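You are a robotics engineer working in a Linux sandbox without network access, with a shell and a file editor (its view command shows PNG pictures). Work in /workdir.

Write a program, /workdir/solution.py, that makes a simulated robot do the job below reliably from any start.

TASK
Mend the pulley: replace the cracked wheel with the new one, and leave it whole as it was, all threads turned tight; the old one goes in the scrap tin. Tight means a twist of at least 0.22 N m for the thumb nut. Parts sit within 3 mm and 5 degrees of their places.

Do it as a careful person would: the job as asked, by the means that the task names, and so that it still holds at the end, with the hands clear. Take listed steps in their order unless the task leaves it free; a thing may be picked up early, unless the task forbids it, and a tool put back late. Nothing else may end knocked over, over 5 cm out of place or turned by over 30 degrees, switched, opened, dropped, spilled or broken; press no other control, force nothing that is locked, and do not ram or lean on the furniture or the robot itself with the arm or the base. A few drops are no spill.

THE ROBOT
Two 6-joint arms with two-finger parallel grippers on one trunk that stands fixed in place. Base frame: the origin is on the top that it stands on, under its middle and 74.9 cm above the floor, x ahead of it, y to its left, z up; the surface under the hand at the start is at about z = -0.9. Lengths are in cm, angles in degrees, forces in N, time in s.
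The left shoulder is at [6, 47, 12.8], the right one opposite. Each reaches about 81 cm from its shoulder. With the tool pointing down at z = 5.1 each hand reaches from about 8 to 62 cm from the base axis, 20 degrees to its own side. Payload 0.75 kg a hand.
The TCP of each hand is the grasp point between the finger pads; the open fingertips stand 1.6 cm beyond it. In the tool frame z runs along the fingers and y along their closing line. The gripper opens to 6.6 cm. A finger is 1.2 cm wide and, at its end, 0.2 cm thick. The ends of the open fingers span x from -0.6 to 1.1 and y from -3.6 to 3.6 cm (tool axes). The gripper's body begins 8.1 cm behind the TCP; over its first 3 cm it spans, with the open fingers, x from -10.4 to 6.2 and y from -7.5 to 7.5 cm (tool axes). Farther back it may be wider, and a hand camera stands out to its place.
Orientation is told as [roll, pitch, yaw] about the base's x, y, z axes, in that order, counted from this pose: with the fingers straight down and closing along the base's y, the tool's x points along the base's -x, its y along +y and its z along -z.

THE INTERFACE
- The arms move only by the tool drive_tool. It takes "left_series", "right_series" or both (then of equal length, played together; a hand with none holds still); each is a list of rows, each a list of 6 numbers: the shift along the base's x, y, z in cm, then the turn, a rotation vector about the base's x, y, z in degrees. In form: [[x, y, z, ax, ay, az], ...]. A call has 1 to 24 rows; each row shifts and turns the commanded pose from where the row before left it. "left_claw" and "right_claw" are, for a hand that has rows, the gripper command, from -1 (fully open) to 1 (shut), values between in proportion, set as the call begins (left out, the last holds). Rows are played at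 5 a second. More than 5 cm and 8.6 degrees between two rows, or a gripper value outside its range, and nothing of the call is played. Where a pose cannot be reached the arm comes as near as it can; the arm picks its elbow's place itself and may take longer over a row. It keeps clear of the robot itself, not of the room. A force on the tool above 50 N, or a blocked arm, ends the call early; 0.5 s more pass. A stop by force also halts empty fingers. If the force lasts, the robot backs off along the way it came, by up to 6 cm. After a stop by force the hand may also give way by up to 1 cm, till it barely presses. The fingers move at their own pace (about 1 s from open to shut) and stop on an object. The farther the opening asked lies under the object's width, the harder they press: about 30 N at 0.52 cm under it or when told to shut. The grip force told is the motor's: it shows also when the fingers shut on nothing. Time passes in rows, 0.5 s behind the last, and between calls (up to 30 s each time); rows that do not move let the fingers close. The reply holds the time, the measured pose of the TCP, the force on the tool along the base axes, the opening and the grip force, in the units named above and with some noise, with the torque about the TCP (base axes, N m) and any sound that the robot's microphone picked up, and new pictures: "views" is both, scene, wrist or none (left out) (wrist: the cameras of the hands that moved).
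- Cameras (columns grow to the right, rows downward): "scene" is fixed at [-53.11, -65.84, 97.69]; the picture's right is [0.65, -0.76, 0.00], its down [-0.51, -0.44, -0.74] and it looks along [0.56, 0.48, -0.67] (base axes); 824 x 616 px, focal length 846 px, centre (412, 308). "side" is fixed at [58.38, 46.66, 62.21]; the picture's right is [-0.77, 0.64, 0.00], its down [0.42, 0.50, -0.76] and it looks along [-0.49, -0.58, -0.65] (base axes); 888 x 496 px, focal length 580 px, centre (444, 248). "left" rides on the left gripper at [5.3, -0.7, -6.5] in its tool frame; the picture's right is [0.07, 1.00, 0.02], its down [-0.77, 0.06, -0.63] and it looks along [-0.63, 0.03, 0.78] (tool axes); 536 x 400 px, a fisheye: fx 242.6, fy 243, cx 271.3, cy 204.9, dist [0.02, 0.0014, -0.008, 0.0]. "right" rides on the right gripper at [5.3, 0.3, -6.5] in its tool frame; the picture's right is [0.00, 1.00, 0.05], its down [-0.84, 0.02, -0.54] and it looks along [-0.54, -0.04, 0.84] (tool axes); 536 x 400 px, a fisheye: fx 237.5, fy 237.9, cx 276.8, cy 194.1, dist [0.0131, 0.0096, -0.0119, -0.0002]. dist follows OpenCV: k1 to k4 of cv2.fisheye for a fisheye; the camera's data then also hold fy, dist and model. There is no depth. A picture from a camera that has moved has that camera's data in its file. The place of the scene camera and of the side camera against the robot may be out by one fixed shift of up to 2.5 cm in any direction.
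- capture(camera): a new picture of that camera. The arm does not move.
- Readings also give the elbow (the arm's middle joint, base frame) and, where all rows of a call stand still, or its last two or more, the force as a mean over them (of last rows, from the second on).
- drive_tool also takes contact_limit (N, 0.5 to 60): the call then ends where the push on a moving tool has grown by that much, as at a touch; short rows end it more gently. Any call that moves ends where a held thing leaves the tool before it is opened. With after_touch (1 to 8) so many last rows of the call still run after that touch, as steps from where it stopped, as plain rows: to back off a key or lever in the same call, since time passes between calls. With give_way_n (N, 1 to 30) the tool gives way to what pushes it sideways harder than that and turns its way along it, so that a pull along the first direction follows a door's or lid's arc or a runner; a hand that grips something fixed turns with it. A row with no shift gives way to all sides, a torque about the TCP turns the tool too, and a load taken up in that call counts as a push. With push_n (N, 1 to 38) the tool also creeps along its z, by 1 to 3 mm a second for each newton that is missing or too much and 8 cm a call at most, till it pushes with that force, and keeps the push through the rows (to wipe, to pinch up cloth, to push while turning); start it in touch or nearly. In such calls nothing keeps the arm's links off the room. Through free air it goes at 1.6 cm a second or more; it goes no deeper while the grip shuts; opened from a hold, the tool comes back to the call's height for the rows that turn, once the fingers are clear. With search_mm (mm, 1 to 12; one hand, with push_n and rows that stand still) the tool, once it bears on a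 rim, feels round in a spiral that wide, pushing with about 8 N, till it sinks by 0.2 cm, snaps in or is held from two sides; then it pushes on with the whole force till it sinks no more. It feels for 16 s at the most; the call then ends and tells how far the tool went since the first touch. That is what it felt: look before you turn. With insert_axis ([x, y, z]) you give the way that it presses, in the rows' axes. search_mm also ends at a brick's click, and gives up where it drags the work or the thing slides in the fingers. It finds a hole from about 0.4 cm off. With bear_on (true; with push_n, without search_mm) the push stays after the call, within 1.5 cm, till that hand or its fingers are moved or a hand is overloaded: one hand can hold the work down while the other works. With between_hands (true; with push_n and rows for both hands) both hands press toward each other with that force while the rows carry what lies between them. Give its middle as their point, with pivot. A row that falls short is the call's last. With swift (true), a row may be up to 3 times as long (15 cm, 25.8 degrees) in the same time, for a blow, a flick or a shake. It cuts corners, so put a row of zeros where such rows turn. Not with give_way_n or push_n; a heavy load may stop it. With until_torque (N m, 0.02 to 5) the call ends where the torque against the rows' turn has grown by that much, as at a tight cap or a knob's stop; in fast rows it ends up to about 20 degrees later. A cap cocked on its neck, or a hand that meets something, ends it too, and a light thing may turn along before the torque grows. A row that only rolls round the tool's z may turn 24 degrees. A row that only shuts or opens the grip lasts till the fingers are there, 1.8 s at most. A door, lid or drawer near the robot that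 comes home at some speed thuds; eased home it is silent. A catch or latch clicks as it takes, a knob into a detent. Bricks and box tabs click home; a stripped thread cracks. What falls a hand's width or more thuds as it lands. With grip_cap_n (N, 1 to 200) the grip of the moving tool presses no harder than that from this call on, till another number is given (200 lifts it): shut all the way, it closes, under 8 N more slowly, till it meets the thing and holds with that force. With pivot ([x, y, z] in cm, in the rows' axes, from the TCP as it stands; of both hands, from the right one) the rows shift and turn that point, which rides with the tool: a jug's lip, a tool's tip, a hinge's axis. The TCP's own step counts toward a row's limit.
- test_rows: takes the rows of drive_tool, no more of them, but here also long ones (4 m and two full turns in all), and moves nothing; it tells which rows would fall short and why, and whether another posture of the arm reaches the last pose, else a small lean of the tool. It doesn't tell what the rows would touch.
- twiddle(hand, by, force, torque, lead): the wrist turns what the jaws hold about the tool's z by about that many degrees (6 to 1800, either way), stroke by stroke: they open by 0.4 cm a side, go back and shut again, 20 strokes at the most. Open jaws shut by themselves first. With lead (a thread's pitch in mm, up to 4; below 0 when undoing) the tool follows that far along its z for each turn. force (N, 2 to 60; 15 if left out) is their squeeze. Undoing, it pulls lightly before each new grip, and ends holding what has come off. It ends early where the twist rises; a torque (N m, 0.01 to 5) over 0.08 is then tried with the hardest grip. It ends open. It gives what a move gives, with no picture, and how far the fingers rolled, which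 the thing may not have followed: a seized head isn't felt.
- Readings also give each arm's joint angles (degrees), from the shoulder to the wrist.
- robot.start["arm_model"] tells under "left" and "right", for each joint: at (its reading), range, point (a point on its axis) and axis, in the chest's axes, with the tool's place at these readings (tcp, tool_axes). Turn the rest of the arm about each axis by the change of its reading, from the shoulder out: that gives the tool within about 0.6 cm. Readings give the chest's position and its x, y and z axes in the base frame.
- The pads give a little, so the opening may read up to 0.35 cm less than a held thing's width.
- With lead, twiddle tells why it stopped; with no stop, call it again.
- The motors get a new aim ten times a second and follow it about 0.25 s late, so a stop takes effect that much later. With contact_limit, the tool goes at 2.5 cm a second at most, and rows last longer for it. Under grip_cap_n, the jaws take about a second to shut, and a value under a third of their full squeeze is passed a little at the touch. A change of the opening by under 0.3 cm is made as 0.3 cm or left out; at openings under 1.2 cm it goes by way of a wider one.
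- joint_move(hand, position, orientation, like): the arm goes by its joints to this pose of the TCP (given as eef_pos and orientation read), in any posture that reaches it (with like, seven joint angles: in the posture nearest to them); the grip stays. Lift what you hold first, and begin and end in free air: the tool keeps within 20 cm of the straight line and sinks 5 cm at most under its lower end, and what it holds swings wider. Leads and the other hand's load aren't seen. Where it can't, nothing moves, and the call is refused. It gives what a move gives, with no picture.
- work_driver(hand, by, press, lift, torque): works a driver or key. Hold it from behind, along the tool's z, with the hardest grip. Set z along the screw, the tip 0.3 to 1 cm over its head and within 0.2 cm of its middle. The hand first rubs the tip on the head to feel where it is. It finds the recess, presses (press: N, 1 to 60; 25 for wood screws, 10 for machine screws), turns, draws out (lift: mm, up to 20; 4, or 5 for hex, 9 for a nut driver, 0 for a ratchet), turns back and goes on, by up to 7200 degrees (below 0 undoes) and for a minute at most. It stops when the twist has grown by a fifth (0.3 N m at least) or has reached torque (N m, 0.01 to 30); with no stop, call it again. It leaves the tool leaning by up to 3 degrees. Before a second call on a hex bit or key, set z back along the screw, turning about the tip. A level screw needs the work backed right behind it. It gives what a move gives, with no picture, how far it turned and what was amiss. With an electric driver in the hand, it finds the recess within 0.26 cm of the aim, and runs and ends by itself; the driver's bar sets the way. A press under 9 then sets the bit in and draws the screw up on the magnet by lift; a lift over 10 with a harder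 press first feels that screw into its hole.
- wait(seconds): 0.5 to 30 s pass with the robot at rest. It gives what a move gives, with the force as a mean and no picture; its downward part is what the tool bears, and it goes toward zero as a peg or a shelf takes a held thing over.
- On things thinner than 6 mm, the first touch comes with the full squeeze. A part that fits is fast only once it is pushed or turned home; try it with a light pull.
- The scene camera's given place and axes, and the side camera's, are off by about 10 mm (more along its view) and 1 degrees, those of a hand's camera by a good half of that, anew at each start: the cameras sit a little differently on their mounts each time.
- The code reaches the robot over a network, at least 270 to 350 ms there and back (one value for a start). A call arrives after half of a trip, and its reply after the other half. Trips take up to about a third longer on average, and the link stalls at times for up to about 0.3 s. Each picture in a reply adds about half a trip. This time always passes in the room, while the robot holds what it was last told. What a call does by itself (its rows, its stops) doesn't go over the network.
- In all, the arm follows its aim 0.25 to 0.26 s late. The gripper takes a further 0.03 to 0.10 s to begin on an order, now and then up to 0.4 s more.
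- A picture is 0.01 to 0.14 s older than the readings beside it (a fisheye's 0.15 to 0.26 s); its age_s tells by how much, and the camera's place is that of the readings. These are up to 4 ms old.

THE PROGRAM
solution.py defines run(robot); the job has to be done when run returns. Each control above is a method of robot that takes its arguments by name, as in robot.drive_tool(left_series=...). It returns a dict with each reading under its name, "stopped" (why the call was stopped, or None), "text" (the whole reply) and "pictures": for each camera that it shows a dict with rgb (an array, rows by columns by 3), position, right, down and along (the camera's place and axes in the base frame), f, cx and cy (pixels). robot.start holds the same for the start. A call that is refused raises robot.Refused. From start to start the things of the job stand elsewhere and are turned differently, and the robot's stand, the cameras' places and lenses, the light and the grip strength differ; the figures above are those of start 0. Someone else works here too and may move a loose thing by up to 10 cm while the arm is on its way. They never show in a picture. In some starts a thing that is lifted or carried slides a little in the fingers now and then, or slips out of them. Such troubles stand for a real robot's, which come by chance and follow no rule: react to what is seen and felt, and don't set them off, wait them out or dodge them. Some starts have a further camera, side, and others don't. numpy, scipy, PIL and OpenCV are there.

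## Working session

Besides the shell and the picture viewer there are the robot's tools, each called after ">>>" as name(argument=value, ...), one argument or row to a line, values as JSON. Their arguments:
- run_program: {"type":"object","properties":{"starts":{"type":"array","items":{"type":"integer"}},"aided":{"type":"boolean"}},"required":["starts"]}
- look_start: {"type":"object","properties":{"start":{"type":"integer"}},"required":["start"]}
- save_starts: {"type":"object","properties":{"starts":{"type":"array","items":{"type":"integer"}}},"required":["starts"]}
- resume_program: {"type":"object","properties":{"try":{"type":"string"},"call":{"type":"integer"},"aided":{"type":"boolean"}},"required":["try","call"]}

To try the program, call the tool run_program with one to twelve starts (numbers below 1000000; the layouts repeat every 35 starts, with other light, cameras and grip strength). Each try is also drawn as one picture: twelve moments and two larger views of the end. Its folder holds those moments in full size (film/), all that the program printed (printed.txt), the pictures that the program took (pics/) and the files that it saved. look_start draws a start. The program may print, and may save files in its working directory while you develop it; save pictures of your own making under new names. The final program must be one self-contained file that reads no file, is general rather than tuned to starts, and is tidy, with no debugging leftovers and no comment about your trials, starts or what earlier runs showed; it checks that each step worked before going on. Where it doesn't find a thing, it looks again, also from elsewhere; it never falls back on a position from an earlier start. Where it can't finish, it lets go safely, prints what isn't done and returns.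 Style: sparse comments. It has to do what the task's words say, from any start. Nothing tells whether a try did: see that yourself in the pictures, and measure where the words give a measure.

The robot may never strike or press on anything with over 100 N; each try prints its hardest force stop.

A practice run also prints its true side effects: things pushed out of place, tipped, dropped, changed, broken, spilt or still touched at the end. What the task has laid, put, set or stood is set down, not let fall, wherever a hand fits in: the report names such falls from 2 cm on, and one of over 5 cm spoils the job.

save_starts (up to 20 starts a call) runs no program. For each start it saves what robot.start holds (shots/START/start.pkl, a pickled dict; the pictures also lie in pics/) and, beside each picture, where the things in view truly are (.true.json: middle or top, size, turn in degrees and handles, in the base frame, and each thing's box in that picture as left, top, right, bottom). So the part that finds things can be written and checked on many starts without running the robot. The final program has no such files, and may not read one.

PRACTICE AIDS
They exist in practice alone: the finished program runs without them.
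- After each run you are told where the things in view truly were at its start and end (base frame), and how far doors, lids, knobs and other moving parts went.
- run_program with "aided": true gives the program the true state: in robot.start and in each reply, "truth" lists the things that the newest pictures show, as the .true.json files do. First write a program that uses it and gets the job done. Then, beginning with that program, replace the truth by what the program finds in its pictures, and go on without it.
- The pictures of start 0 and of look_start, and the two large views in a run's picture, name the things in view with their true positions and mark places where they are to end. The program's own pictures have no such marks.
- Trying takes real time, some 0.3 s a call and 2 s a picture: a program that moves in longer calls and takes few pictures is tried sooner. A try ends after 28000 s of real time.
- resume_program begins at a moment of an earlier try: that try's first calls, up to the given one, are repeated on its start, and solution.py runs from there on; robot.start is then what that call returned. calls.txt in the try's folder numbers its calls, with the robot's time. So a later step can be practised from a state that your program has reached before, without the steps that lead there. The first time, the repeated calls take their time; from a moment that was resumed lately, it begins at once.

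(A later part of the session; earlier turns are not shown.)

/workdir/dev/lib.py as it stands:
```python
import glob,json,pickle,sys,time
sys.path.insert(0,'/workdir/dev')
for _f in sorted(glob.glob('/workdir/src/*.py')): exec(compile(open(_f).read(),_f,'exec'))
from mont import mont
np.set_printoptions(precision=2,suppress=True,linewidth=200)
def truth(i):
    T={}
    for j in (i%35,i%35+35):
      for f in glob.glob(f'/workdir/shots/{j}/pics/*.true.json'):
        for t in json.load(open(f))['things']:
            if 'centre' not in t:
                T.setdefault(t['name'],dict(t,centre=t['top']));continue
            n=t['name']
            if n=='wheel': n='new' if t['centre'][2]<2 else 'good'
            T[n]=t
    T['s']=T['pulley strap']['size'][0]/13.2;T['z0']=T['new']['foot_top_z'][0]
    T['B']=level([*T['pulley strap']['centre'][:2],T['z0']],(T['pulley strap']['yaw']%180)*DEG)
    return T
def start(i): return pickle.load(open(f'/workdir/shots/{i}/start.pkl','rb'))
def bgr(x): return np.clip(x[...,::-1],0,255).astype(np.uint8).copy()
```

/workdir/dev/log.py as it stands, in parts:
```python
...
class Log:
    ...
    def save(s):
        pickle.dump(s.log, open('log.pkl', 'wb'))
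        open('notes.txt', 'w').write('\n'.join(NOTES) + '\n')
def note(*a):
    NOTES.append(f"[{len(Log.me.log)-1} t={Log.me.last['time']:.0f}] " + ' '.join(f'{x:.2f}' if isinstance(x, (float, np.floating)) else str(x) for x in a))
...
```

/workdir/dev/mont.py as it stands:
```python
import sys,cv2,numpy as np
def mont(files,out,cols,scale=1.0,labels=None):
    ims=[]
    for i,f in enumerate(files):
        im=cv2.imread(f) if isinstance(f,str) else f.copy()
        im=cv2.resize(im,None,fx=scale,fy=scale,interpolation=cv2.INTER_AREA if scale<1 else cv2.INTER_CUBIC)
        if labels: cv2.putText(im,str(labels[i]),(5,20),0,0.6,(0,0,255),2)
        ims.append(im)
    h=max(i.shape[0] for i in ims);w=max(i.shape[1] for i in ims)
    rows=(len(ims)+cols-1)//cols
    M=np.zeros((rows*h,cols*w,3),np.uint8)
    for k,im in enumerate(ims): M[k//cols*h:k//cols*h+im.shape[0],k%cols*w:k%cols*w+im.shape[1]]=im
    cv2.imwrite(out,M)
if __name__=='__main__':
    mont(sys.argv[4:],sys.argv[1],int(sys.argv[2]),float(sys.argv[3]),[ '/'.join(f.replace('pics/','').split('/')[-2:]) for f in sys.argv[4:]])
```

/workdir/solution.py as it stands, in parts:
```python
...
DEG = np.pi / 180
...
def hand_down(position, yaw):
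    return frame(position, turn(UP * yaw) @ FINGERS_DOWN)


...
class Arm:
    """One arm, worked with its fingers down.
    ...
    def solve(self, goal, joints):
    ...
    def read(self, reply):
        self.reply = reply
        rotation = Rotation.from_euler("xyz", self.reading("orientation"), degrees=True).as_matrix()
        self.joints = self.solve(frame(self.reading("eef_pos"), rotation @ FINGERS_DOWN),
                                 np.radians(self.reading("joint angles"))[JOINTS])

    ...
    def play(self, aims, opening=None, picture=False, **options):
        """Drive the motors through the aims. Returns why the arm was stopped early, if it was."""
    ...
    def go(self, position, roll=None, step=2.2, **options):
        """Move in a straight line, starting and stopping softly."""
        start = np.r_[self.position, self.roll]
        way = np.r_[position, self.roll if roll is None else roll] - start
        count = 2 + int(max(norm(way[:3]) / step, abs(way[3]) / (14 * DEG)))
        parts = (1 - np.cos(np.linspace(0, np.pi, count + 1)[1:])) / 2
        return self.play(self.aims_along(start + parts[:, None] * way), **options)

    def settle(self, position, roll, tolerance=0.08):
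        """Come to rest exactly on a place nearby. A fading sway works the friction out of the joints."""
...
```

```bash
cd /workdir && for s in 1 23; do grep -E "^\[[0-9]+ t=[0-9]+\] (cal|loosen|pull|  swayed|screw|STOP|still|tight|OFF)" runs/009_start$s/notes.txt | sed -e 's/lag=\[[^]]* \([^ ]*\) *\]/lag5=\1/' -e 's/ F=\[[^]]*,\([^,]*\)\]/ Fz=\1/' -e 's/settled.*//' -e 's/, (\[17.0, 0.0.*//' -e 's/, (\[15.5, -6.0.*//'| cut -c1-170; done; grep inhand runs/009_start{1,23}/notes.txt | cut -c1-140 | head -12
```

```text
[14 t=32] cal 99.84 [-0.05  0.02 -0.09  0.14  0.22  0.47] [ 0.07  0.1   0.12  0.    0.   -0.05]
[23 t=57] loosen p=[17.34  8.27  7.98] roll=-156.6 lag5= Fz= 2.9 Tz=-0.13 w=2.63 g=33.2  [([17.0, 8.2, 6.6], -88.0, 0)
[24 t=58] loosen p=[17.34  8.27  7.98] roll=-153.5 lag5=0.88 Fz= 1.0 Tz=-0.14 w=2.63 g=33.4  [([17.0, 8.2, 6.6], -85.0, 0)
[25 t=59] loosen p=[17.35  8.27  7.98] roll=-150.3 lag5=0.87 Fz= 1.0 Tz=-0.14 w=2.63 g=33.1  [([17.0, 8.2, 6.6], -81.0, 0)
[26 t=60] loosen p=[17.35  8.28  7.98] roll=-146.9 lag5=0.58 Fz= 1.9 Tz=-0.09 w=2.63 g=33.4  [([17.0, 8.2, 6.6], -78.0, 0)
[27 t=61] loosen p=[17.35  8.28  7.99] roll=-143.3 lag5=0.43 Fz= 1.6 Tz=-0.08 w=2.63 g=33.2  [([17.0, 8.2, 6.6], -74.0, 0)
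[49 t=127] pull 0.15 p=[17.28  8.19  8.99] roll=159.4 lag5=-0.08 Fz= -20.4 Tz=0.03 w=2.63 g=32.9  [([17.0, 8.2, 7.3], 18.0, 0)
[55 t=142] pull 0.75 p=[17.23  8.36  9.56] roll=160.2 lag5=-0.37 Fz= -5.8 Tz=0.02 w=2.66 g=33.1  [([16.9, 8.2, 8.1], -22.0, 0)
[63 t=164] OFF (0, 0) 
[70 t=177]   swayed [ 0.02 -0.06 -0.05] p=[17.27  8.34  8.78] roll=160.0 lag5= Fz= 15.6 Tz=-0.05 w=2.59 g=32.9  [([17.0, 8.2, 7.3], -18.0, 0)
[71 t=178] pull 0.59 p=[17.31  8.3   9.37] roll=159.9 lag5=0.22 Fz= -5.3 Tz=-0.01 w=2.59 g=33.1  [([17.0, 8.2, 7.9], -18.0, 0)
[77 t=198] OFF (0, 0) 
[84 t=211]   swayed [ 0.07 -0.23 -0.03] p=[17.31  8.27  8.75] roll=160.0 lag5=-0.29 Fz= 14.6 Tz=0.02 w=2.59 g=33.3  [([17.0, 8.2, 7.3], -18.0, 0)
[85 t=212] pull 0.57 p=[17.32  8.3   9.32] roll=160.0 lag5= Fz= -4.8 Tz=0.02 w=2.59 g=32.9  [([17.0, 8.3, 7.9], -18.0, 0)
[88 t=219] OFF (0.1, 0) 
[95 t=232]   swayed [ 0.05 -0.35  0.04] p=[17.3   8.24  8.73] roll=159.9 lag5=-0.17 Fz= 14.4 Tz=0.01 w=2.59 g=33.2  [([17.0, 8.2, 7.3], -18.0, 0)
[96 t=233] pull 0.37 p=[17.28  8.28  9.1 ] roll=160.2 lag5=0.01 Fz= -4.8 Tz=-0.06 w=2.59 g=33.6  [([17.0, 8.3, 7.7], -17.0, 0)
[100 t=245] OFF (-0.2, 0) 
[107 t=258]   swayed [-0.03 -0.27  0.06] p=[17.21  8.33  8.73] roll=159.9 lag5=-0.12 Fz= 13.3 Tz=-0.01 w=2.59 g=32.7  [([17.0, 8.2, 7.3], -18.0, 0)
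[108 t=259] pull 0.31 p=[17.21  8.34  9.04] roll=159.8 lag5=-0.22 Fz= -5.5 Tz=-0.03 w=2.59 g=33.7  [([17.0, 8.3, 7.7], -18.0, 1)
[114 t=279] OFF (0, 0.2) 
[121 t=293]   swayed [-0.03 -0.28  0.11] p=[17.22  8.34  8.76] roll=159.8 lag5=0.03 Fz= 11.6 Tz=-0.03 w=2.59 g=32.7  [([17.0, 8.2, 7.3], -17.0, 0)
[122 t=294] pull 0.54 p=[17.29  8.32  9.3 ] roll=159.7 lag5=0.19 Fz= -5.0 Tz=0.03 w=2.59 g=33.0  [([17.0, 8.2, 7.9], -17.0, 0)
[125 t=301] OFF (0.3, 0) 
[132 t=315]   swayed [ 0.51 -0.67  0.41] p=[17.75  7.95  9.1 ] roll=160.3 lag5=-0.54 Fz= 13.2 Tz=0.02 w=2.59 g=33.2  [([17.5, 7.8, 7.8], -16.0, 0)
[133 t=316] pull 0.59 p=[17.66  7.98  9.69] roll=160.5 lag5=-0.27 Fz= -4.4 Tz=0.06 w=2.59 g=33.3  [([17.4, 7.9, 8.3], -16.0, 2)
[137 t=328] OFF (0, 0) 
[144 t=341]   swayed [-0.01 -0.3   0.13] p=[17.23  8.34  8.69] roll=160.0 lag5=-0.31 Fz= 14.7 Tz=0.0 w=2.59 g=32.7  [([17.0, 8.2, 7.3], -17.0, 0)
[145 t=342] pull 0.67 p=[17.23  8.37  9.36] roll=160.2 lag5=-0.04 Fz= -4.9 Tz=0.06 w=2.59 g=32.9  [([17.0, 8.3, 8.0], -17.0, 0)
[147 t=348] screw [ 0.15 -0.21  0.05] p=[17.19  8.34  8.61] roll=-159.3 lag5=-0.46 Fz= -2.3 Tz=0.12 w=2.59 g=32.9  [([17.0, 8.2, 7.2], 24.0, 0)
[148 t=350] pull 0.02 p=[17.2   8.33  8.63] roll=-159.1 lag5=0.36 Fz= -15.1 Tz=-0.06 w=2.59 g=32.7  [([17.0, 8.2, 7.2], 24.0, 0)
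[153 t=363] screw [ 0.16 -0.24 -0.05] p=[17.2   8.28  8.51] roll=-159.1 lag5=-0.79 Fz= 4.8 Tz=0.09 w=2.66 g=33.3  [([17.0, 8.2, 7.1], 64.0, 0)
[154 t=365] pull 0.00 p=[17.2   8.28  8.51] roll=-159.0 lag5=0.17 Fz= -19.3 Tz=0.01 w=2.66 g=33.1  [([17.0, 8.2, 7.1], 64.0, 0)
[159 t=378] screw [ 0.16 -0.22 -0.26] p=[17.2  8.3  8.3] roll=-158.9 lag5=-0.94 Fz= 1.0 Tz=0.09 w=2.66 g=32.6  [([17.0, 8.2, 7.0], 106.0, 0)
[163 t=391] screw [ 0.2  -0.26 -0.38] p=[17.25  8.26  8.18] roll=-159.2 lag5=-0.81 Fz= -0.5 Tz=0.06 w=2.59 g=32.8  [([17.0, 8.2, 6.9], 146.0, 0)
[167 t=404] screw [ 0.16 -0.26 -0.54] p=[17.21  8.25  8.03] roll=-158.9 lag5=-1.05 Fz= -0.5 Tz=0.13 w=2.66 g=33.2  [([17.0, 8.2, 6.8], -174.0, 0)
[171 t=416] screw [ 0.13 -0.19 -0.66] p=[17.18  8.33  7.9 ] roll=-158.9 lag5=-0.87 Fz= 3.8 Tz=0.12 w=2.66 g=33.1  [([17.0, 8.2, 6.7], -133.0, 0)
[175 t=425] STOPPED stopped in row 3 (left hand): the torque grew by the amount asked; the commanded pose is now the measured one
[175 t=425] screw [ 0.06 -0.53 -0.99] p=[17.33  8.09  7.57] roll=157.4 lag5=-0.66 Fz= -1.0] Tz=0.3 w=2.95 g=33.0 ['stopped in row 3 (left hand): the torque grew by the am
[176 t=427] still p=[17.33  8.1   7.57] roll=157.6 lag5=-0.86 Fz= 0.6 Tz=0.33 w=2.95 g=33.3 
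[178 t=429] tight p=[17.33  8.09  7.56] roll=157.4 lag5= Fz= 0.9 Tz=0.39 w=2.95 g=33.6  [([17.0, 8.2, 6.7], -133.0, 0)
[180 t=432] tight p=[17.33  8.08  7.56] roll=156.8 lag5=-1.27 Fz= 2.2 Tz=0.41 w=2.99 g=33.0  [([17.0, 8.2, 6.7], -133.0, 0)
[182 t=434] tight p=[17.34  8.04  7.56] roll=155.5 lag5=-1.15 Fz= -0.4 Tz=0.44 w=3.02 g=32.8  [([17.0, 8.2, 6.7], -133.0, 0)
[184 t=437] tight p=[17.34  8.    7.55] roll=154.1 lag5=-1.43 Fz= -0.3 Tz=0.56 w=3.06 g=32.9  [([17.0, 8.2, 6.7], -133.0, 0)
[186 t=439] tight p=[17.36  7.95  7.55] roll=152.1 lag5=-1.33 Fz= 0.0 Tz=0.56 w=3.1 g=33.3  [([17.0, 8.2, 6.7], -133.0, 0)
[188 t=442] tight p=[17.4   7.89  7.55] roll=149.7 lag5=-1.39 Fz= -0.6 Tz=0.66 w=3.17 g=33.1  [([17.0, 8.2, 6.7], -133.0, 0)
[190 t=444] tight p=[17.42  7.79  7.56] roll=147.0 lag5=-1.46 Fz= 0.0 Tz=0.64 w=3.28 g=32.9  [([17.0, 8.2, 6.7], -133.0, 0)
[192 t=447] tight p=[17.44  7.7   7.56] roll=143.8 lag5=-1.43 Fz= -1.7 Tz=0.79 w=3.38 g=33.3  [([17.0, 8.2, 6.7], -133.0, 0)
[14 t=30] cal 99.52 [ 0.19 -0.18 -0.47 -0.34 -0.62 -0.33] [ 0.39  0.09  0.59  0.    0.   -0.05]
[21 t=51] loosen p=[ 16.3  -14.47   8.31] roll=-156.4 lag5=-0.79 Fz= 4.4 Tz=-0.14 w=2.83 g=33.1  [([16.1, -14.7, 6.8], 98.0, 0)
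[22 t=52] loosen p=[ 16.3  -14.47   8.31] roll=-153.0 lag5=-0.53 Fz= 2.6 Tz=-0.07 w=2.83 g=33.2  [([16.1, -14.7, 6.8], 101.0, 0)
[23 t=53] loosen p=[ 16.29 -14.47   8.31] roll=-149.8 lag5=-0.74 Fz= 4.2 Tz=-0.1 w=2.83 g=33.2  [([16.1, -14.7, 6.8], 104.0, 0)
[24 t=54] loosen p=[ 16.28 -14.48   8.31] roll=-146.0 lag5=-0.15 Fz= 1.9 Tz=-0.08 w=2.83 g=33.5  [([16.1, -14.7, 6.8], 108.0, 0)
[25 t=55] loosen p=[ 16.28 -14.48   8.31] roll=-142.2 lag5=-0.13 Fz= 1.4 Tz=-0.07 w=2.83 g=32.7  [([16.1, -14.7, 6.8], 112.0, 0)
[47 t=123] pull 0.01 p=[ 16.3  -14.6    9.42] roll=159.2 lag5=-0.14 Fz= -26.5 Tz=0.1 w=2.81 g=33.4  [([16.1, -14.7, 7.4], -149.0, 0)
[53 t=138] pull 0.73 p=[ 16.27 -14.77   9.98] roll=159.3 lag5=-0.33 Fz= -4.8 Tz=0.08 w=2.83 g=32.8  [([16.1, -14.9, 8.3], 170.0, 0)
[61 t=160] OFF (0, 0) 
[68 t=173]   swayed [-0.05  0.   -0.28] p=[ 16.28 -14.56   9.19] roll=160.3 lag5=-0.15 Fz= 16.1 Tz=0.0 w=2.83 g=32.9  [([16.1, -14.7, 7.5], 170.0, 0)
[69 t=174] pull 0.67 p=[ 16.32 -14.53   9.87] roll=160.4 lag5=0.47 Fz= -4.9 Tz=0.0 w=2.83 g=32.9  [([16.2, -14.6, 8.2], 170.0, 0)
[75 t=194] OFF (0, 0) 
[82 t=207]   swayed [-0.09 -0.04 -0.26] p=[ 16.26 -14.59   9.23] roll=159.5 lag5=-0.29 Fz= 17.1 Tz=0.01 w=2.83 g=32.7  [([16.1, -14.7, 7.5], 169.0, 0)
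[83 t=209] pull 0.62 p=[ 16.33 -14.58   9.85] roll=159.7 lag5=0.16 Fz= -5.0 Tz=0.06 w=2.83 g=33.1  [([16.2, -14.7, 8.1], 169.0, 0)
[86 t=216] OFF (0.1, 0) 
[93 t=229]   swayed [0.2  0.45 0.17] p=[ 16.52 -14.16   9.65] roll=159.8 lag5=-0.26 Fz= 17.7 Tz=-0.06 w=2.83 g=32.7  [([16.4, -14.2, 8.0], 169.0, 3)
[94 t=231] pull 0.72 p=[ 16.46 -14.09  10.37] roll=159.9 lag5=0.01 Fz= -3.7 Tz=-0.03 w=2.83 g=32.7  [([16.3, -14.2, 8.7], 169.0, 4)
[97 t=238] OFF (-0.2, 0) 
[104 t=251]   swayed [-0.08  0.56  0.3 ] p=[ 16.23 -14.08   9.67] roll=159.9 lag5=0.02 Fz= 19.9 Tz=-0.12 w=2.83 g=33.1  [([16.1, -14.2, 8.0], 169.0, 3)
[105 t=252] pull 0.54 p=[ 16.3  -14.08  10.21] roll=159.7 lag5= Fz= -4.7 Tz=0.08 w=2.83 g=33.3  [([16.1, -14.2, 8.5], 169.0, 4)
[108 t=259] OFF (0, 0.2) 
[115 t=273]   swayed [0.38 0.78 0.15] p=[ 16.67 -13.84   9.52] roll=160.1 lag5=0.01 Fz= 14.7 Tz=0.04 w=2.81 g=33.3  [([16.5, -14.0, 7.9], 167.0, 12)
[116 t=274] pull 0.66 p=[ 16.8  -13.79  10.18] roll=160.4 lag5=0.04 Fz= -4.8 Tz=-0.08 w=2.81 g=33.1  [([16.6, -13.9, 8.5], 167.0, 14)
[122 t=294] OFF (0.3, 0) 
[129 t=308]   swayed [0.22 0.31 0.17] p=[ 16.45 -14.38   9.25] roll=159.5 lag5=-0.14 Fz= 21.7 Tz=-0.05 w=2.81 g=33.7  [([16.3, -14.5, 7.6], 166.0, 14)
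[130 t=310] pull 0.68 p=[ 16.48 -14.43   9.92] roll=159.3 lag5=0.13 Fz= -5.7 Tz=0.07 w=2.81 g=33.5  [([16.3, -14.6, 8.3], 166.0, 15)
[133 t=317] OFF (0, 0) 
[140 t=330]   swayed [0.11 0.23 0.1 ] p=[ 16.41 -14.36   9.28] roll=160.3 lag5=-0.41 Fz= 17.4 Tz=-0.01 w=2.81 g=33.4  [([16.2, -14.5, 7.6], 167.0, 14)
[141 t=331] pull 0.69 p=[ 16.41 -14.3    9.97] roll=160.3 lag5=-0.15 Fz= -4.1 Tz=-0.07 w=2.81 g=33.7  [([16.2, -14.4, 8.3], 167.0, 15)
[143 t=337] screw [1.13 0.3  0.24] p=[ 17.35 -14.28   9.42] roll=-158.7 lag5=0.76 Fz= 9.2 Tz=0.16 w=2.78 g=32.8  [([17.3, -14.5, 7.8], -156.0, 21)
[144 t=339] pull 0.58 p=[ 17.37 -14.22  10.  ] roll=-158.7 lag5=-0.21 Fz= -4.7 Tz=-0.05 w=2.78 g=33.2  [([17.3, -14.4, 8.4], -156.0, 22)
[148 t=352] screw [0.18 0.46 0.74] p=[ 16.43 -14.11   9.91] roll=-159.5 lag5=0.55 Fz= 0.4 Tz=0.08 w=0.0 g=22.5  [([20.1, -12.8, 3.3], 96.0, 180)
[149 t=353] pull 0.60 p=[ 16.44 -13.99  10.51] roll=-159.9 lag5=-0.63 Fz= -4.0 Tz=-0.08 w=0.0 g=22.7  [([20.1, -12.8, 3.3], 96.0, 180)
[153 t=366] screw [0.01 0.25 1.41] p=[ 16.27 -14.31  10.58] roll=-160.2 lag5=-0.31 Fz= -0.3 Tz=0.06 w=0.0 g=21.6  [([20.1, -12.8, 3.3], 96.0, 180)
[157 t=378] screw [0.2  0.36 1.41] p=[ 16.46 -14.21  10.58] roll=-159.4 lag5=0.51 Fz= 0.6 Tz=0.12 w=0.0 g=26.0  [([20.1, -12.8, 3.3], 96.0, 180)
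[161 t=391] screw [-0.06  0.18  1.32] p=[ 16.2  -14.37  10.5 ] roll=-159.4 lag5=0.67 Fz= 0.5 Tz=0.13 w=0.0 g=23.3  [([20.1, -12.8, 3.3], 96.0, 180)
[165 t=404] screw [0.15 0.31 1.2 ] p=[ 16.4  -14.25  10.37] roll=-159.5 lag5=0.44 Fz= 0.5 Tz=0.09 w=0.0 g=24.3  [([20.1, -12.8, 3.3], 96.0, 180)
[171 t=427] screw [0.2  0.51 1.08] p=[ 16.45 -14.06  10.25] roll=-159.9 lag5=-0.05 Fz= 0.7 Tz=0.04 w=0.0 g=26.0  [([20.1, -12.8, 3.3], 96.0, 180)
[177 t=449] screw [0.04 0.37 1.19] p=[ 16.3  -14.18  10.36] roll=-159.6 lag5=0.28 Fz= -0.5 Tz=0.05 w=0.0 g=23.8  [([20.1, -12.8, 3.3], 96.0, 180)
[183 t=471] screw [0.   0.49 1.53] p=[ 16.26 -14.07  10.7 ] roll=-159.5 lag5=0.45 Fz= -0.9 Tz=0.1 w=0.0 g=19.0  [([20.1, -12.8, 3.3], 96.0, 180)
[189 t=496] screw [-0.22  0.52  2.14] p=[ 16.05 -14.04  11.31] roll=-159.7 lag5=0.43 Fz= -0.6 Tz=0.12 w=0.0 g=26.1  [([20.1, -12.8, 3.3], 96.0, 180)
[193 t=506] still p=[ 16.37 -14.4   11.98] roll=159.9 lag5=0.05 Fz= -1.7 Tz=0.1 w=0.0 g=23.6 
[195 t=509] tight p=[ 16.38 -14.4   12.07] roll=158.4 lag5=-0.01 Fz= -3.3 Tz=0.08 w=0.0 g=23.5  [([20.1, -12.8, 3.3], 96.0, 180)
[197 t=511] tight p=[ 16.37 -14.43  12.15] roll=156.3 lag5=-0.24 Fz= -3.0 Tz=0.09 w=0.0 g=24.0  [([20.1, -12.8, 3.3], 96.0, 180)
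[199 t=514] tight p=[ 16.38 -14.43  12.24] roll=153.6 lag5=-0.17 Fz= -3.0 Tz=0.06 w=0.0 g=23.7  [([20.1, -12.8, 3.3], 96.0, 180)
[201 t=516] tight p=[ 16.34 -14.47  12.36] roll=150.8 lag5= Fz= -2.8 Tz=0.09 w=0.0 g=23.9  [([20.1, -12.8, 3.3], 96.0, 180)
[203 t=519] tight p=[ 16.31 -14.48  12.45] roll=147.2 lag5=-0.16 Fz= -2.9 Tz=0.09 w=0.0 g=23.7  [([20.1, -12.8, 3.3], 96.0, 180)
[205 t=522] tight p=[ 16.31 -14.48  12.59] roll=143.2 lag5=-0.02 Fz= -2.9 Tz=0.07 w=0.0 g=23.6  [([20.1, -12.8, 3.3], 96.0, 180)
[207 t=524] tight p=[ 16.33 -14.45  12.71] roll=138.8 lag5=0.18 Fz= -3.6 Tz=0.1 w=0.0 g=23.9  [([20.1, -12.8, 3.3], 96.0, 180)
[209 t=527] tight p=[ 16.33 -14.44  12.83] roll=134.0 lag5=0.08 Fz= -2.8 Tz=0.08 w=0.0 g=24.1  [([20.1, -12.8, 3.3], 96.0, 180)
[211 t=529] tight p=[ 16.31 -14.41  12.89] roll=128.6 lag5=0.19 Fz= -3.4 Tz=0.05 w=0.0 g=23.6  [([20.1, -12.8, 3.3], 96.0, 180)
[213 t=532] tight p=[ 16.33 -14.38  12.97] roll=122.6 lag5=0.08 Fz= -3.1 Tz=0.09 w=0.0 g=24.4  [([20.1, -12.8, 3.3], 96.0, 180)
runs/009_start1/notes.txt:[57 t=146] inhand 1.00 [-0.04  0.04  2.01] [ 0.1  -0.    1.94] [ 0.01 -0.   -1.  ]
runs/009_start1/notes.txt:[59 t=151] inhand 1.00 [ 0.1  -0.    1.94] [ 0.13 -0.01  1.9 ] [ 0.01 -0.   -1.  ]
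runs/009_start1/notes.txt:[61 t=156] inhand 0.74 [ 0.13 -0.01  1.9 ] [ 0.08 -0.01  1.93] [ 0.03 -0.   -1.  ]
runs/009_start1/notes.txt:[73 t=181] inhand 0.86 [ 0.08 -0.01  1.93] [ 0.17 -0.01  1.87] [-0.01 -0.   -1.  ]
runs/009_start1/notes.txt:[87 t=215] inhand 0.94 [ 0.17 -0.01  1.87] [ 0.25 -0.02  1.8 ] [-0.04 -0.   -1.  ]
runs/009_start1/notes.txt:[98 t=236] inhand 0.97 [ 0.25 -0.02  1.8 ] [ 0.27 -0.02  1.77] [-0.05 -0.   -1.  ]
runs/009_start1/notes.txt:[110 t=262] inhand 0.94 [ 0.27 -0.02  1.77] [ 0.29 -0.02  1.75] [-0.05 -0.   -1.  ]
runs/009_start1/notes.txt:[124 t=296] inhand 0.91 [ 0.29 -0.02  1.75] [ 0.26 -0.01  1.8 ] [-0.05 -0.   -1.  ]
runs/009_start1/notes.txt:[135 t=319] inhand 0.86 [ 0.26 -0.01  1.8 ] [ 0.32 -0.03  1.66] [-0.03 -0.   -1.  ]
runs/009_start23/notes.txt:[55 t=141] inhand 1.00 [-0.16 -0.05  1.76] [-0.01 -0.    1.87] [ 0.03  0.01 -1.  ]
runs/009_start23/notes.txt:[57 t=146] inhand 1.00 [-0.01 -0.    1.87] [-0.03 -0.    1.87] [ 0.04  0.01 -1.  ]
runs/009_start23/notes.txt:[59 t=151] inhand 1.00 [-0.03 -0.    1.87] [-0.09 -0.01  1.94] [ 0.04  0.01 -1.  ]
```

```bash
cd /workdir && awk -F'[[ ]' '$2>=59 && $2<=105' runs/009_start23/notes.txt | sed -e 's/ F=\[[^]]*,\([^,]*\)\]/ Fz=\1/' -e 's/, (\[15.5, -6.0.*//' -e 's/p=\[[^]]*\] roll=[^ ]*//' -e 's/Tz.*g=....//' | cut -c1-170; cd runs; python - <<'E'
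import sys;sys.path.insert(0,'/workdir/dev')
from lib import *
ims=[]
for r,ks in(('009_start0',(61,63,65,90)),('009_start1',(57,59,61,135)),('009_start23',(55,57,59,85))):
    L=pickle.load(open(r+'/log.pkl','rb'))
    for k in ks:
        p=list(L[k][2]['pictures'].values())[0];im=p['rgb'].astype(float)
        m=(im[...,0]-im[...,2]>110)&(im[...,2]<70);m[:100]=0;m[290:]=0;v,u=np.nonzero(m);u=int(np.median(u));v=int(np.median(v))
        ims.append(cv2.resize(bgr(im)[v-65:v+65,u-65:u+65],None,fx=3,fy=3,interpolation=cv2.INTER_CUBIC))
mont(ims,'/workdir/pics/m.jpg',4)
E
```

```text
[59 t=151] inhand 1.00 [-0.03 -0.    1.87] [-0.09 -0.01  1.94] [ 0.04  0.01 -1.  ]
[59 t=151] fix 0.93 [-0.06 -0.01  0.   -0.1   0.09 -0.05]
[61 t=160] OFF (0, 0) settled [-0.03  0.08  1.33]  lag=[ 0.01 -0.02  0.03 -0.04 -0.01 -0.05] Fz= -1.6   [([16.2, -14.5, 9.1], 170.0, 0)
[62 t=162]   z 0.80 [0.15 0.09 0.74]  lag=[ 0.04  0.55  0.38  0.2   0.17 -0.64] Fz= 2.9  
[63 t=163]   z 0.50 [-0.    0.05  0.39]  lag=[-0.11  0.2   0.66  0.23 -0.34 -0.41] Fz= 1.4  
[64 t=164]   z 0.20 [0.08 0.14 0.21]  lag=[-0.12 -0.46  0.53  0.19  0.   -0.44] Fz= -0.9  
[65 t=166]   z -0.10 [-0.05  0.1   0.06]  lag=[-0.04  0.69  0.68 -0.07 -0.48  0.02] Fz= 8.6  
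[66 t=167]   z -0.40 [-0.05  0.07  0.03]  lag=[-0.12  0.88  1.02 -0.06 -1.14 -0.07] Fz= 15.4  
[67 t=169]   z -0.70 [-0.05 -0.   -0.27]  lag=[-0.27  1.02  0.84 -0.02 -1.1  -0.1 ] Fz= 14.7  
[67 t=169] [([16.1, -14.7, 7.5], 170.0, 0)
[68 t=173]   swayed [-0.05  0.   -0.28]  lag=[-0.43  1.37  0.5  -0.03 -0.74 -0.15] Fz= 16.1   [([16.1, -14.7, 7.5], 170.0, 0)
[69 t=174] pull 0.67  lag=[ 0.19 -0.65 -0.23 -0.15  0.09  0.47] Fz= -4.9   [([16.2, -14.6, 8.2], 170.0, 0)
[71 t=177] inhand 1.00 [-0.09 -0.01  1.94] [-0.12 -0.02  1.96] [ 0.04  0.01 -1.  ]
[71 t=177] fix 0.94 [ 0.   -0.02  0.02 -0.05  0.06 -0.02]
[75 t=194] OFF (0, 0) settled [-0.02  0.01  1.35]  lag=[-0.02  0.01  0.04  0.   -0.06  0.11] Fz= -1.0   [([16.2, -14.6, 9.1], 170.0, 0)
[76 t=196]   z 0.80 [0.03 0.12 0.83]  lag=[-0.14  0.74  0.34  0.08  0.15  0.19] Fz= 2.2  
[77 t=197]   z 0.50 [-0.09  0.13  0.51]  lag=[-0.16  0.61  0.45 -0.15 -0.05 -0.49] Fz= 2.7  
[78 t=199]   z 0.20 [-0.09  0.12  0.15]  lag=[-0.18  0.59  0.36 -0.45  0.08 -0.32] Fz= 2.8  
[79 t=200]   z -0.10 [-0.07  0.   -0.17]  lag=[-0.31  0.65  0.23 -0.03  0.   -0.39] Fz= 2.2  
[80 t=202]   z -0.40 [-0.09 -0.05 -0.25]  lag=[-0.42  0.84  0.29  0.19 -0.57 -0.23] Fz= 11.4  
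[81 t=203]   z -0.70 [-0.09 -0.04 -0.25]  lag=[-0.3   1.18  0.67 -0.1  -0.99  0.05] Fz= 13.4  
[81 t=203] [([16.1, -14.7, 7.5], 169.0, 0)
[82 t=207]   swayed [-0.09 -0.04 -0.26]  lag=[-0.47  1.54  0.33 -0.11 -0.63 -0.29] Fz= 17.1   [([16.1, -14.7, 7.5], 169.0, 0)
[83 t=209] pull 0.62  lag=[ 0.08 -0.66 -0.34  0.07  0.19  0.16] Fz= -5.0   [([16.2, -14.7, 8.1], 169.0, 0)
[85 t=211] inhand 1.00 [-0.12 -0.02  1.96] [-0.11 -0.02  1.94] [ 0.04  0.02 -1.  ]
[85 t=211] fix 0.93 [ 0.02  0.   -0.   -0.06  0.03 -0.01]
[86 t=216] OFF (0.1, 0) settled [ 0.09 -0.03  1.32]  lag=[0. 0. 0. 0. 0. 0.] Fz= -1.9   [([16.3, -14.7, 9.1], 169.0, 0)
[87 t=218]   z 0.80 [0.14 0.05 0.76]  lag=[-0.05  0.74  0.2   0.26  0.22 -0.46] Fz= 2.6  
[88 t=219]   z 0.50 [0.08 0.23 0.38]  lag=[-0.35  0.46  0.18  0.06  0.47  0.16] Fz= 2.0  
[89 t=220]   z 0.20 [0.08 0.18 0.27]  lag=[-0.23  0.23  0.59 -0.27  0.07  0.36] Fz= 2.4  
[90 t=222]   z -0.10 [0.13 0.19 0.2 ]  lag=[-0.13  0.84  0.79 -0.25 -0.4   0.41] Fz= 12.4  
[91 t=223]   z -0.40 [0.13 0.23 0.2 ]  lag=[ 0.03  1.16  1.02 -0.26 -0.76  0.53] Fz= 17.2  
[92 t=225]   z -0.70 [0.18 0.35 0.19]  lag=[-0.12  1.52  1.16 -0.08 -0.76  0.39] Fz= 20.7  
[92 t=225] [([16.4, -14.3, 8.0], 169.0, 1)
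[93 t=229]   swayed [0.2  0.45 0.17]  lag=[-0.36  2.04  0.6  -0.    0.17 -0.26] Fz= 17.7   [([16.4, -14.2, 8.0], 169.0, 3)
[94 t=231] pull 0.72  lag=[-0.16 -0.52 -0.29 -0.08  0.17  0.01] Fz= -3.7   [([16.3, -14.2, 8.7], 169.0, 4)
[96 t=233] inhand 1.00 [-0.11 -0.02  1.94] [-0.08 -0.02  1.83] [ 0.09  0.02 -1.  ]
[96 t=233] fix 0.93 [ 0.    0.02  0.    0.01 -0.03  0.03]
[97 t=238] OFF (-0.2, 0) settled [-0.24  0.04  1.33]  lag=[0. 0. 0. 0. 0. 0.] Fz= -1.2   [([15.9, -14.6, 9.0], 170.0, 4)
[98 t=239]   z 0.80 [-0.14  0.06  0.72]  lag=[-0.02  0.51  0.4  -0.17  0.    0.19] Fz= 2.2  
[99 t=240]   z 0.50 [-0.15  0.12  0.45]  lag=[ 0.24  0.34  0.68 -0.05 -0.28 -0.27] Fz= 3.2  
[100 t=242]   z 0.20 [-0.21  0.18  0.32]  lag=[-0.15 -0.13  0.79  0.07 -0.39 -0.63] Fz= 3.7  
[101 t=243]   z -0.10 [-0.17  0.34  0.31]  lag=[-0.11  0.91  0.92 -0.28 -0.26 -0.38] Fz= 14.1  
[102 t=245]   z -0.40 [-0.14  0.38  0.32]  lag=[-0.16  1.3   1.08 -0.24 -0.5   0.11] Fz= 17.3  
[103 t=247]   z -0.70 [-0.13  0.47  0.3 ]  lag=[-0.15  1.66  1.23 -0.19 -0.6   0.02] Fz= 24.6  
[103 t=247] [([16.0, -14.2, 8.0], 169.0, 3)
[104 t=251]   swayed [-0.08  0.56  0.3 ]  lag=[-0.17  2.11  0.79 -0.4   0.16  0.02] Fz= 19.9   [([16.1, -14.2, 8.0], 169.0, 3)
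[105 t=252] pull 0.54  lag=[ 0.26 -0.6  -0.57 -0.12  0.54  0.1 ] Fz= -4.7   [([16.1, -14.2, 8.5], 169.0, 4)
```

View /workdir/pics/m.jpg

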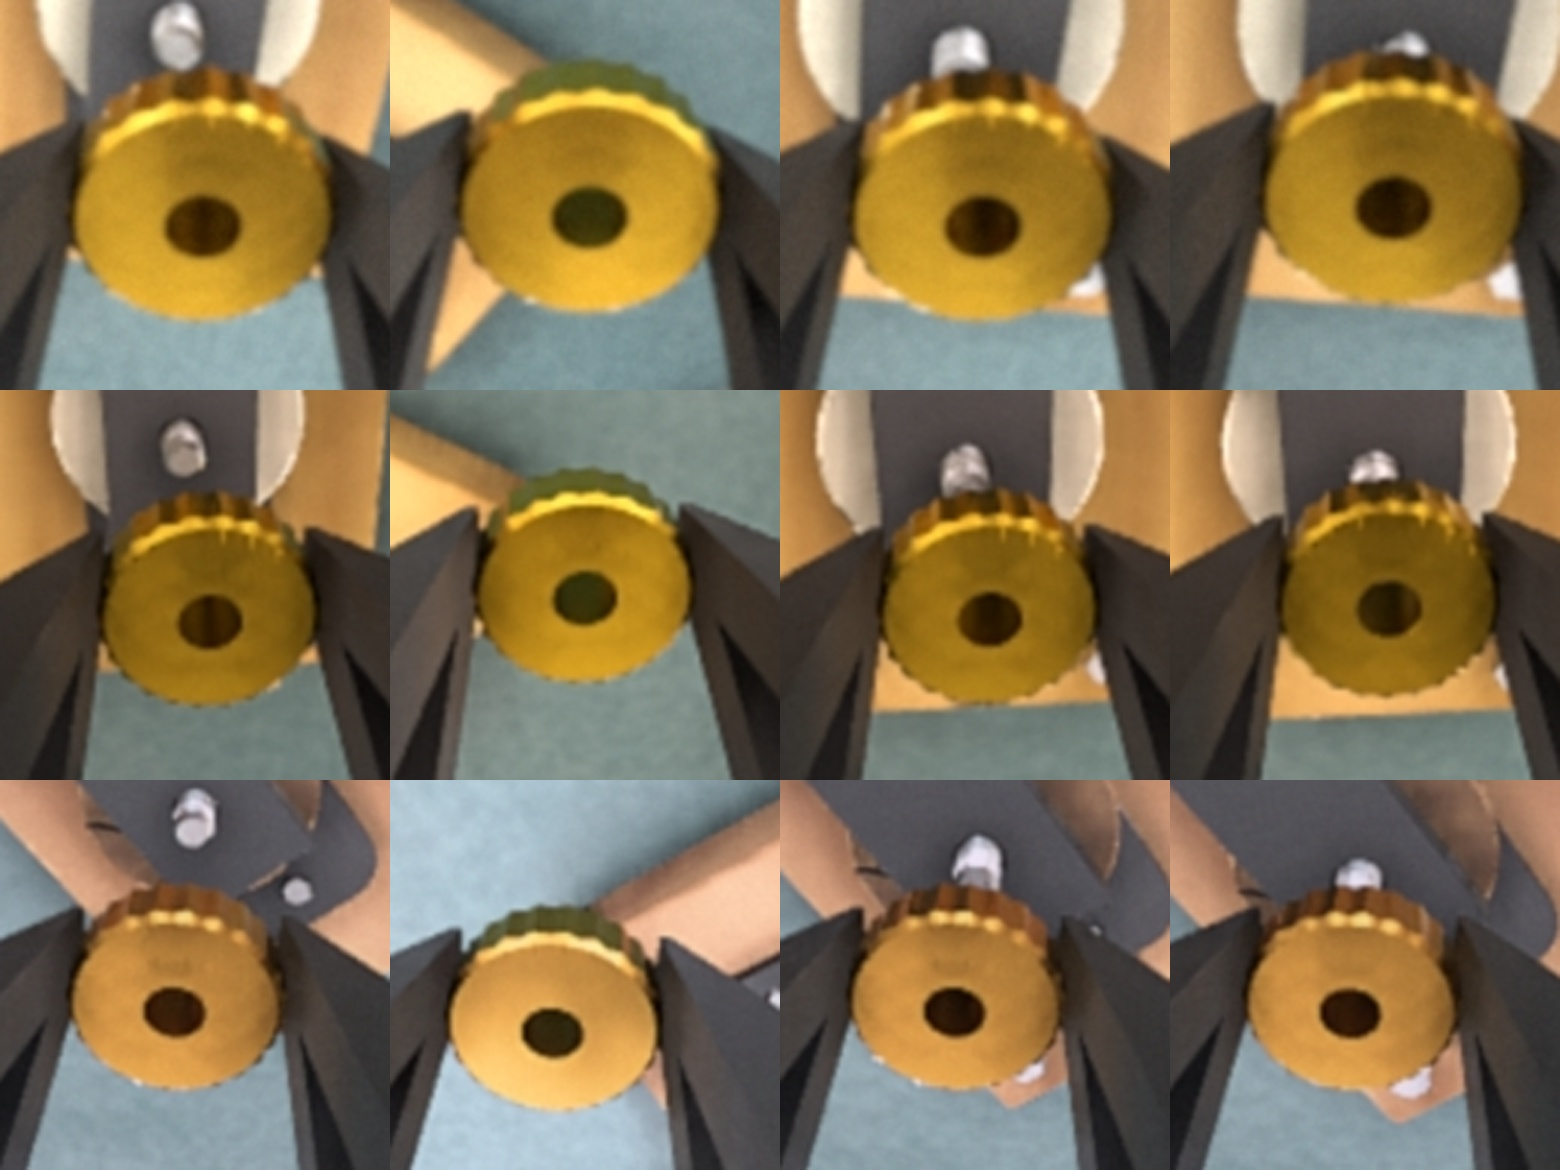

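```bash
cd /workdir && cat > dev/e2.py <<'E'

def run(robot):
    r=Log(robot);out={}
    try:
        a=Arm(r,'left');b=Arm(r,'right')
        for m in(a,b):
            p=m.position;m.go([22,m.sign*max(m.sign*p[1],10),max(26,p[2])]);m.go([20,m.sign*36,25])
        P=np.array([20,4,14.]);a.go(P,0)
        def rec(k):out.setdefault(k,[]).append(np.r_[a.aim,a.joints]/DEG)
        for roll in(0,80,160,-80,-160,0):
            a.go(P,roll*DEG);a.settle(P,roll*DEG,9);rec('roll')
        c=a.aim.copy();sg=np.array([1,-1,1,1,-1,1])
        for d in np.r_[np.arange(.15,1.6,.15),np.arange(1.35,-1.6,-.15)]:
            a.play([c+d*sg*DEG]);rec('stair')
        for d in(2,-2,3,-3):
            a.play(np.linspace(a.aim,c+d*sg*DEG,5)[1:]);rec('ramp')
            for i in range(2):a.play([a.aim]*2);rec('ramp')
        for p in([20,4,14],[20,-6,14],[22,14,14],[20,26,14],[20,26,4],[20,4,24]):
            p=np.array(p,float);a.go(p+[0,0,max(0,14-p[2])],0);a.go(p,0);a.settle(p,0,9);rec('sag');a.go(p+[0,0,max(0,14-p[2])],0)
        a.go(P,0);a.settle(P,0,9);rec('stop')
        note(a.go(P,1.0,until_torque=.02));rec('stop')
        a.play([a.aim]*3);rec('stop')
        for roll in(0,80,160,-80,-160,0):
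            a.go(P,roll*DEG);a.settle(P,roll*DEG,9);rec('roll2')
        a.read(r.joint_move(hand='left',position=[20,4,16],orientation=[0,0,-60]));a.aim=a.solve(hand_down([20,4,16],-60*DEG),a.joints);rec('jm');note(a.reply['text'])
        for roll in(0,80,160,-80,-160,0):
            a.go(P,roll*DEG);a.settle(P,roll*DEG,9);rec('roll3')
    except Exception: traceback.print_exc()
    finally: r.save();pickle.dump(out,open('out.pkl','wb'))
E
cat src/*.py dev/log.py dev/e2.py > solution.py; python -c "import solution"
```

```text
(no output)
```

>>> run_program(
  starts=[0,16],
  aided=true,
)

```text
start 0: the program ran to its end; ended at 252 s after 112 calls; force stops 0; side effects: none; picture: runs/010_start0/film.png
truly, at the start (base frame, cm): wheel middle [18.5, 4.8, 3.9], turned -97.0 degrees; wheel middle [2.1, -14.7, -0.2], turned -59.0 degrees; pulley strap middle [18.0, 0.2, 5.4], turned -97.0 degrees; thumb nut middle [18.5, 4.8, 6.8], turned -97.0 degrees; thumb nut middle [17.4, -4.3, 6.8], turned -97.0 degrees; cracked wheel middle [17.4, -4.3, 3.9], turned -97.0 degrees; scrap tin top [14.3, -25.1, -0.6], turned -7.0 degrees; leaflet middle [45.5, 0.9, 12.6], turned -109.0 degrees; scrap tin middle [14.3, -25.1, 0.4], turned -7.0 degrees
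truly, at the end (base frame, cm): wheel middle [18.5, 4.8, 3.9], turned -97.0 degrees; wheel middle [2.1, -14.7, -0.2], turned -59.0 degrees; pulley strap middle [18.0, 0.2, 5.4], turned -97.0 degrees; thumb nut middle [18.5, 4.8, 6.8], turned -97.0 degrees; thumb nut middle [17.4, -4.3, 6.8], turned -97.0 degrees; cracked wheel middle [17.4, -4.3, 3.9], turned -97.0 degrees; scrap tin top [14.3, -25.1, -0.6], turned -7.0 degrees; leaflet middle [45.5, 0.9, 12.6], turned -109.0 degrees; scrap tin middle [14.3, -25.1, 0.4], turned -7.0 degrees

start 16: the program ran to its end; ended at 254 s after 112 calls; force stops 0; side effects: none; picture: runs/010_start16/film.png
truly, at the start (base frame, cm): wheel middle [17.9, -1.7, 3.5], turned -89.0 degrees; wheel middle [4.8, -9.6, -0.3], turned 133.0 degrees; pulley strap middle [18.0, -5.9, 4.9], turned -89.0 degrees; thumb nut middle [17.9, -1.7, 6.1], turned -89.0 degrees; thumb nut middle [18.1, -10.1, 6.1], turned -89.0 degrees; cracked wheel middle [18.1, -10.1, 3.5], turned -89.0 degrees; scrap tin top [16.9, -25.6, -0.6], turned -74.0 degrees; scrap tin middle [16.9, -25.6, 0.3], turned -74.0 degrees; leaflet middle [45.1, 5.1, 11.6], turned -78.0 degrees
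truly, at the end (base frame, cm): wheel middle [17.9, -1.7, 3.5], turned -89.0 degrees; wheel middle [4.8, -9.6, -0.3], turned 133.0 degrees; pulley strap middle [18.0, -5.9, 4.9], turned -89.0 degrees; thumb nut middle [17.9, -1.7, 6.1], turned -89.0 degrees; thumb nut middle [18.1, -10.1, 6.1], turned -89.0 degrees; cracked wheel middle [18.1, -10.1, 3.5], turned -89.0 degrees; scrap tin top [16.9, -25.6, -0.6], turned -74.0 degrees; leaflet middle [45.1, 5.1, 11.6], turned -78.0 degrees; scrap tin middle [16.9, -25.6, 0.3], turned -74.0 degrees
```

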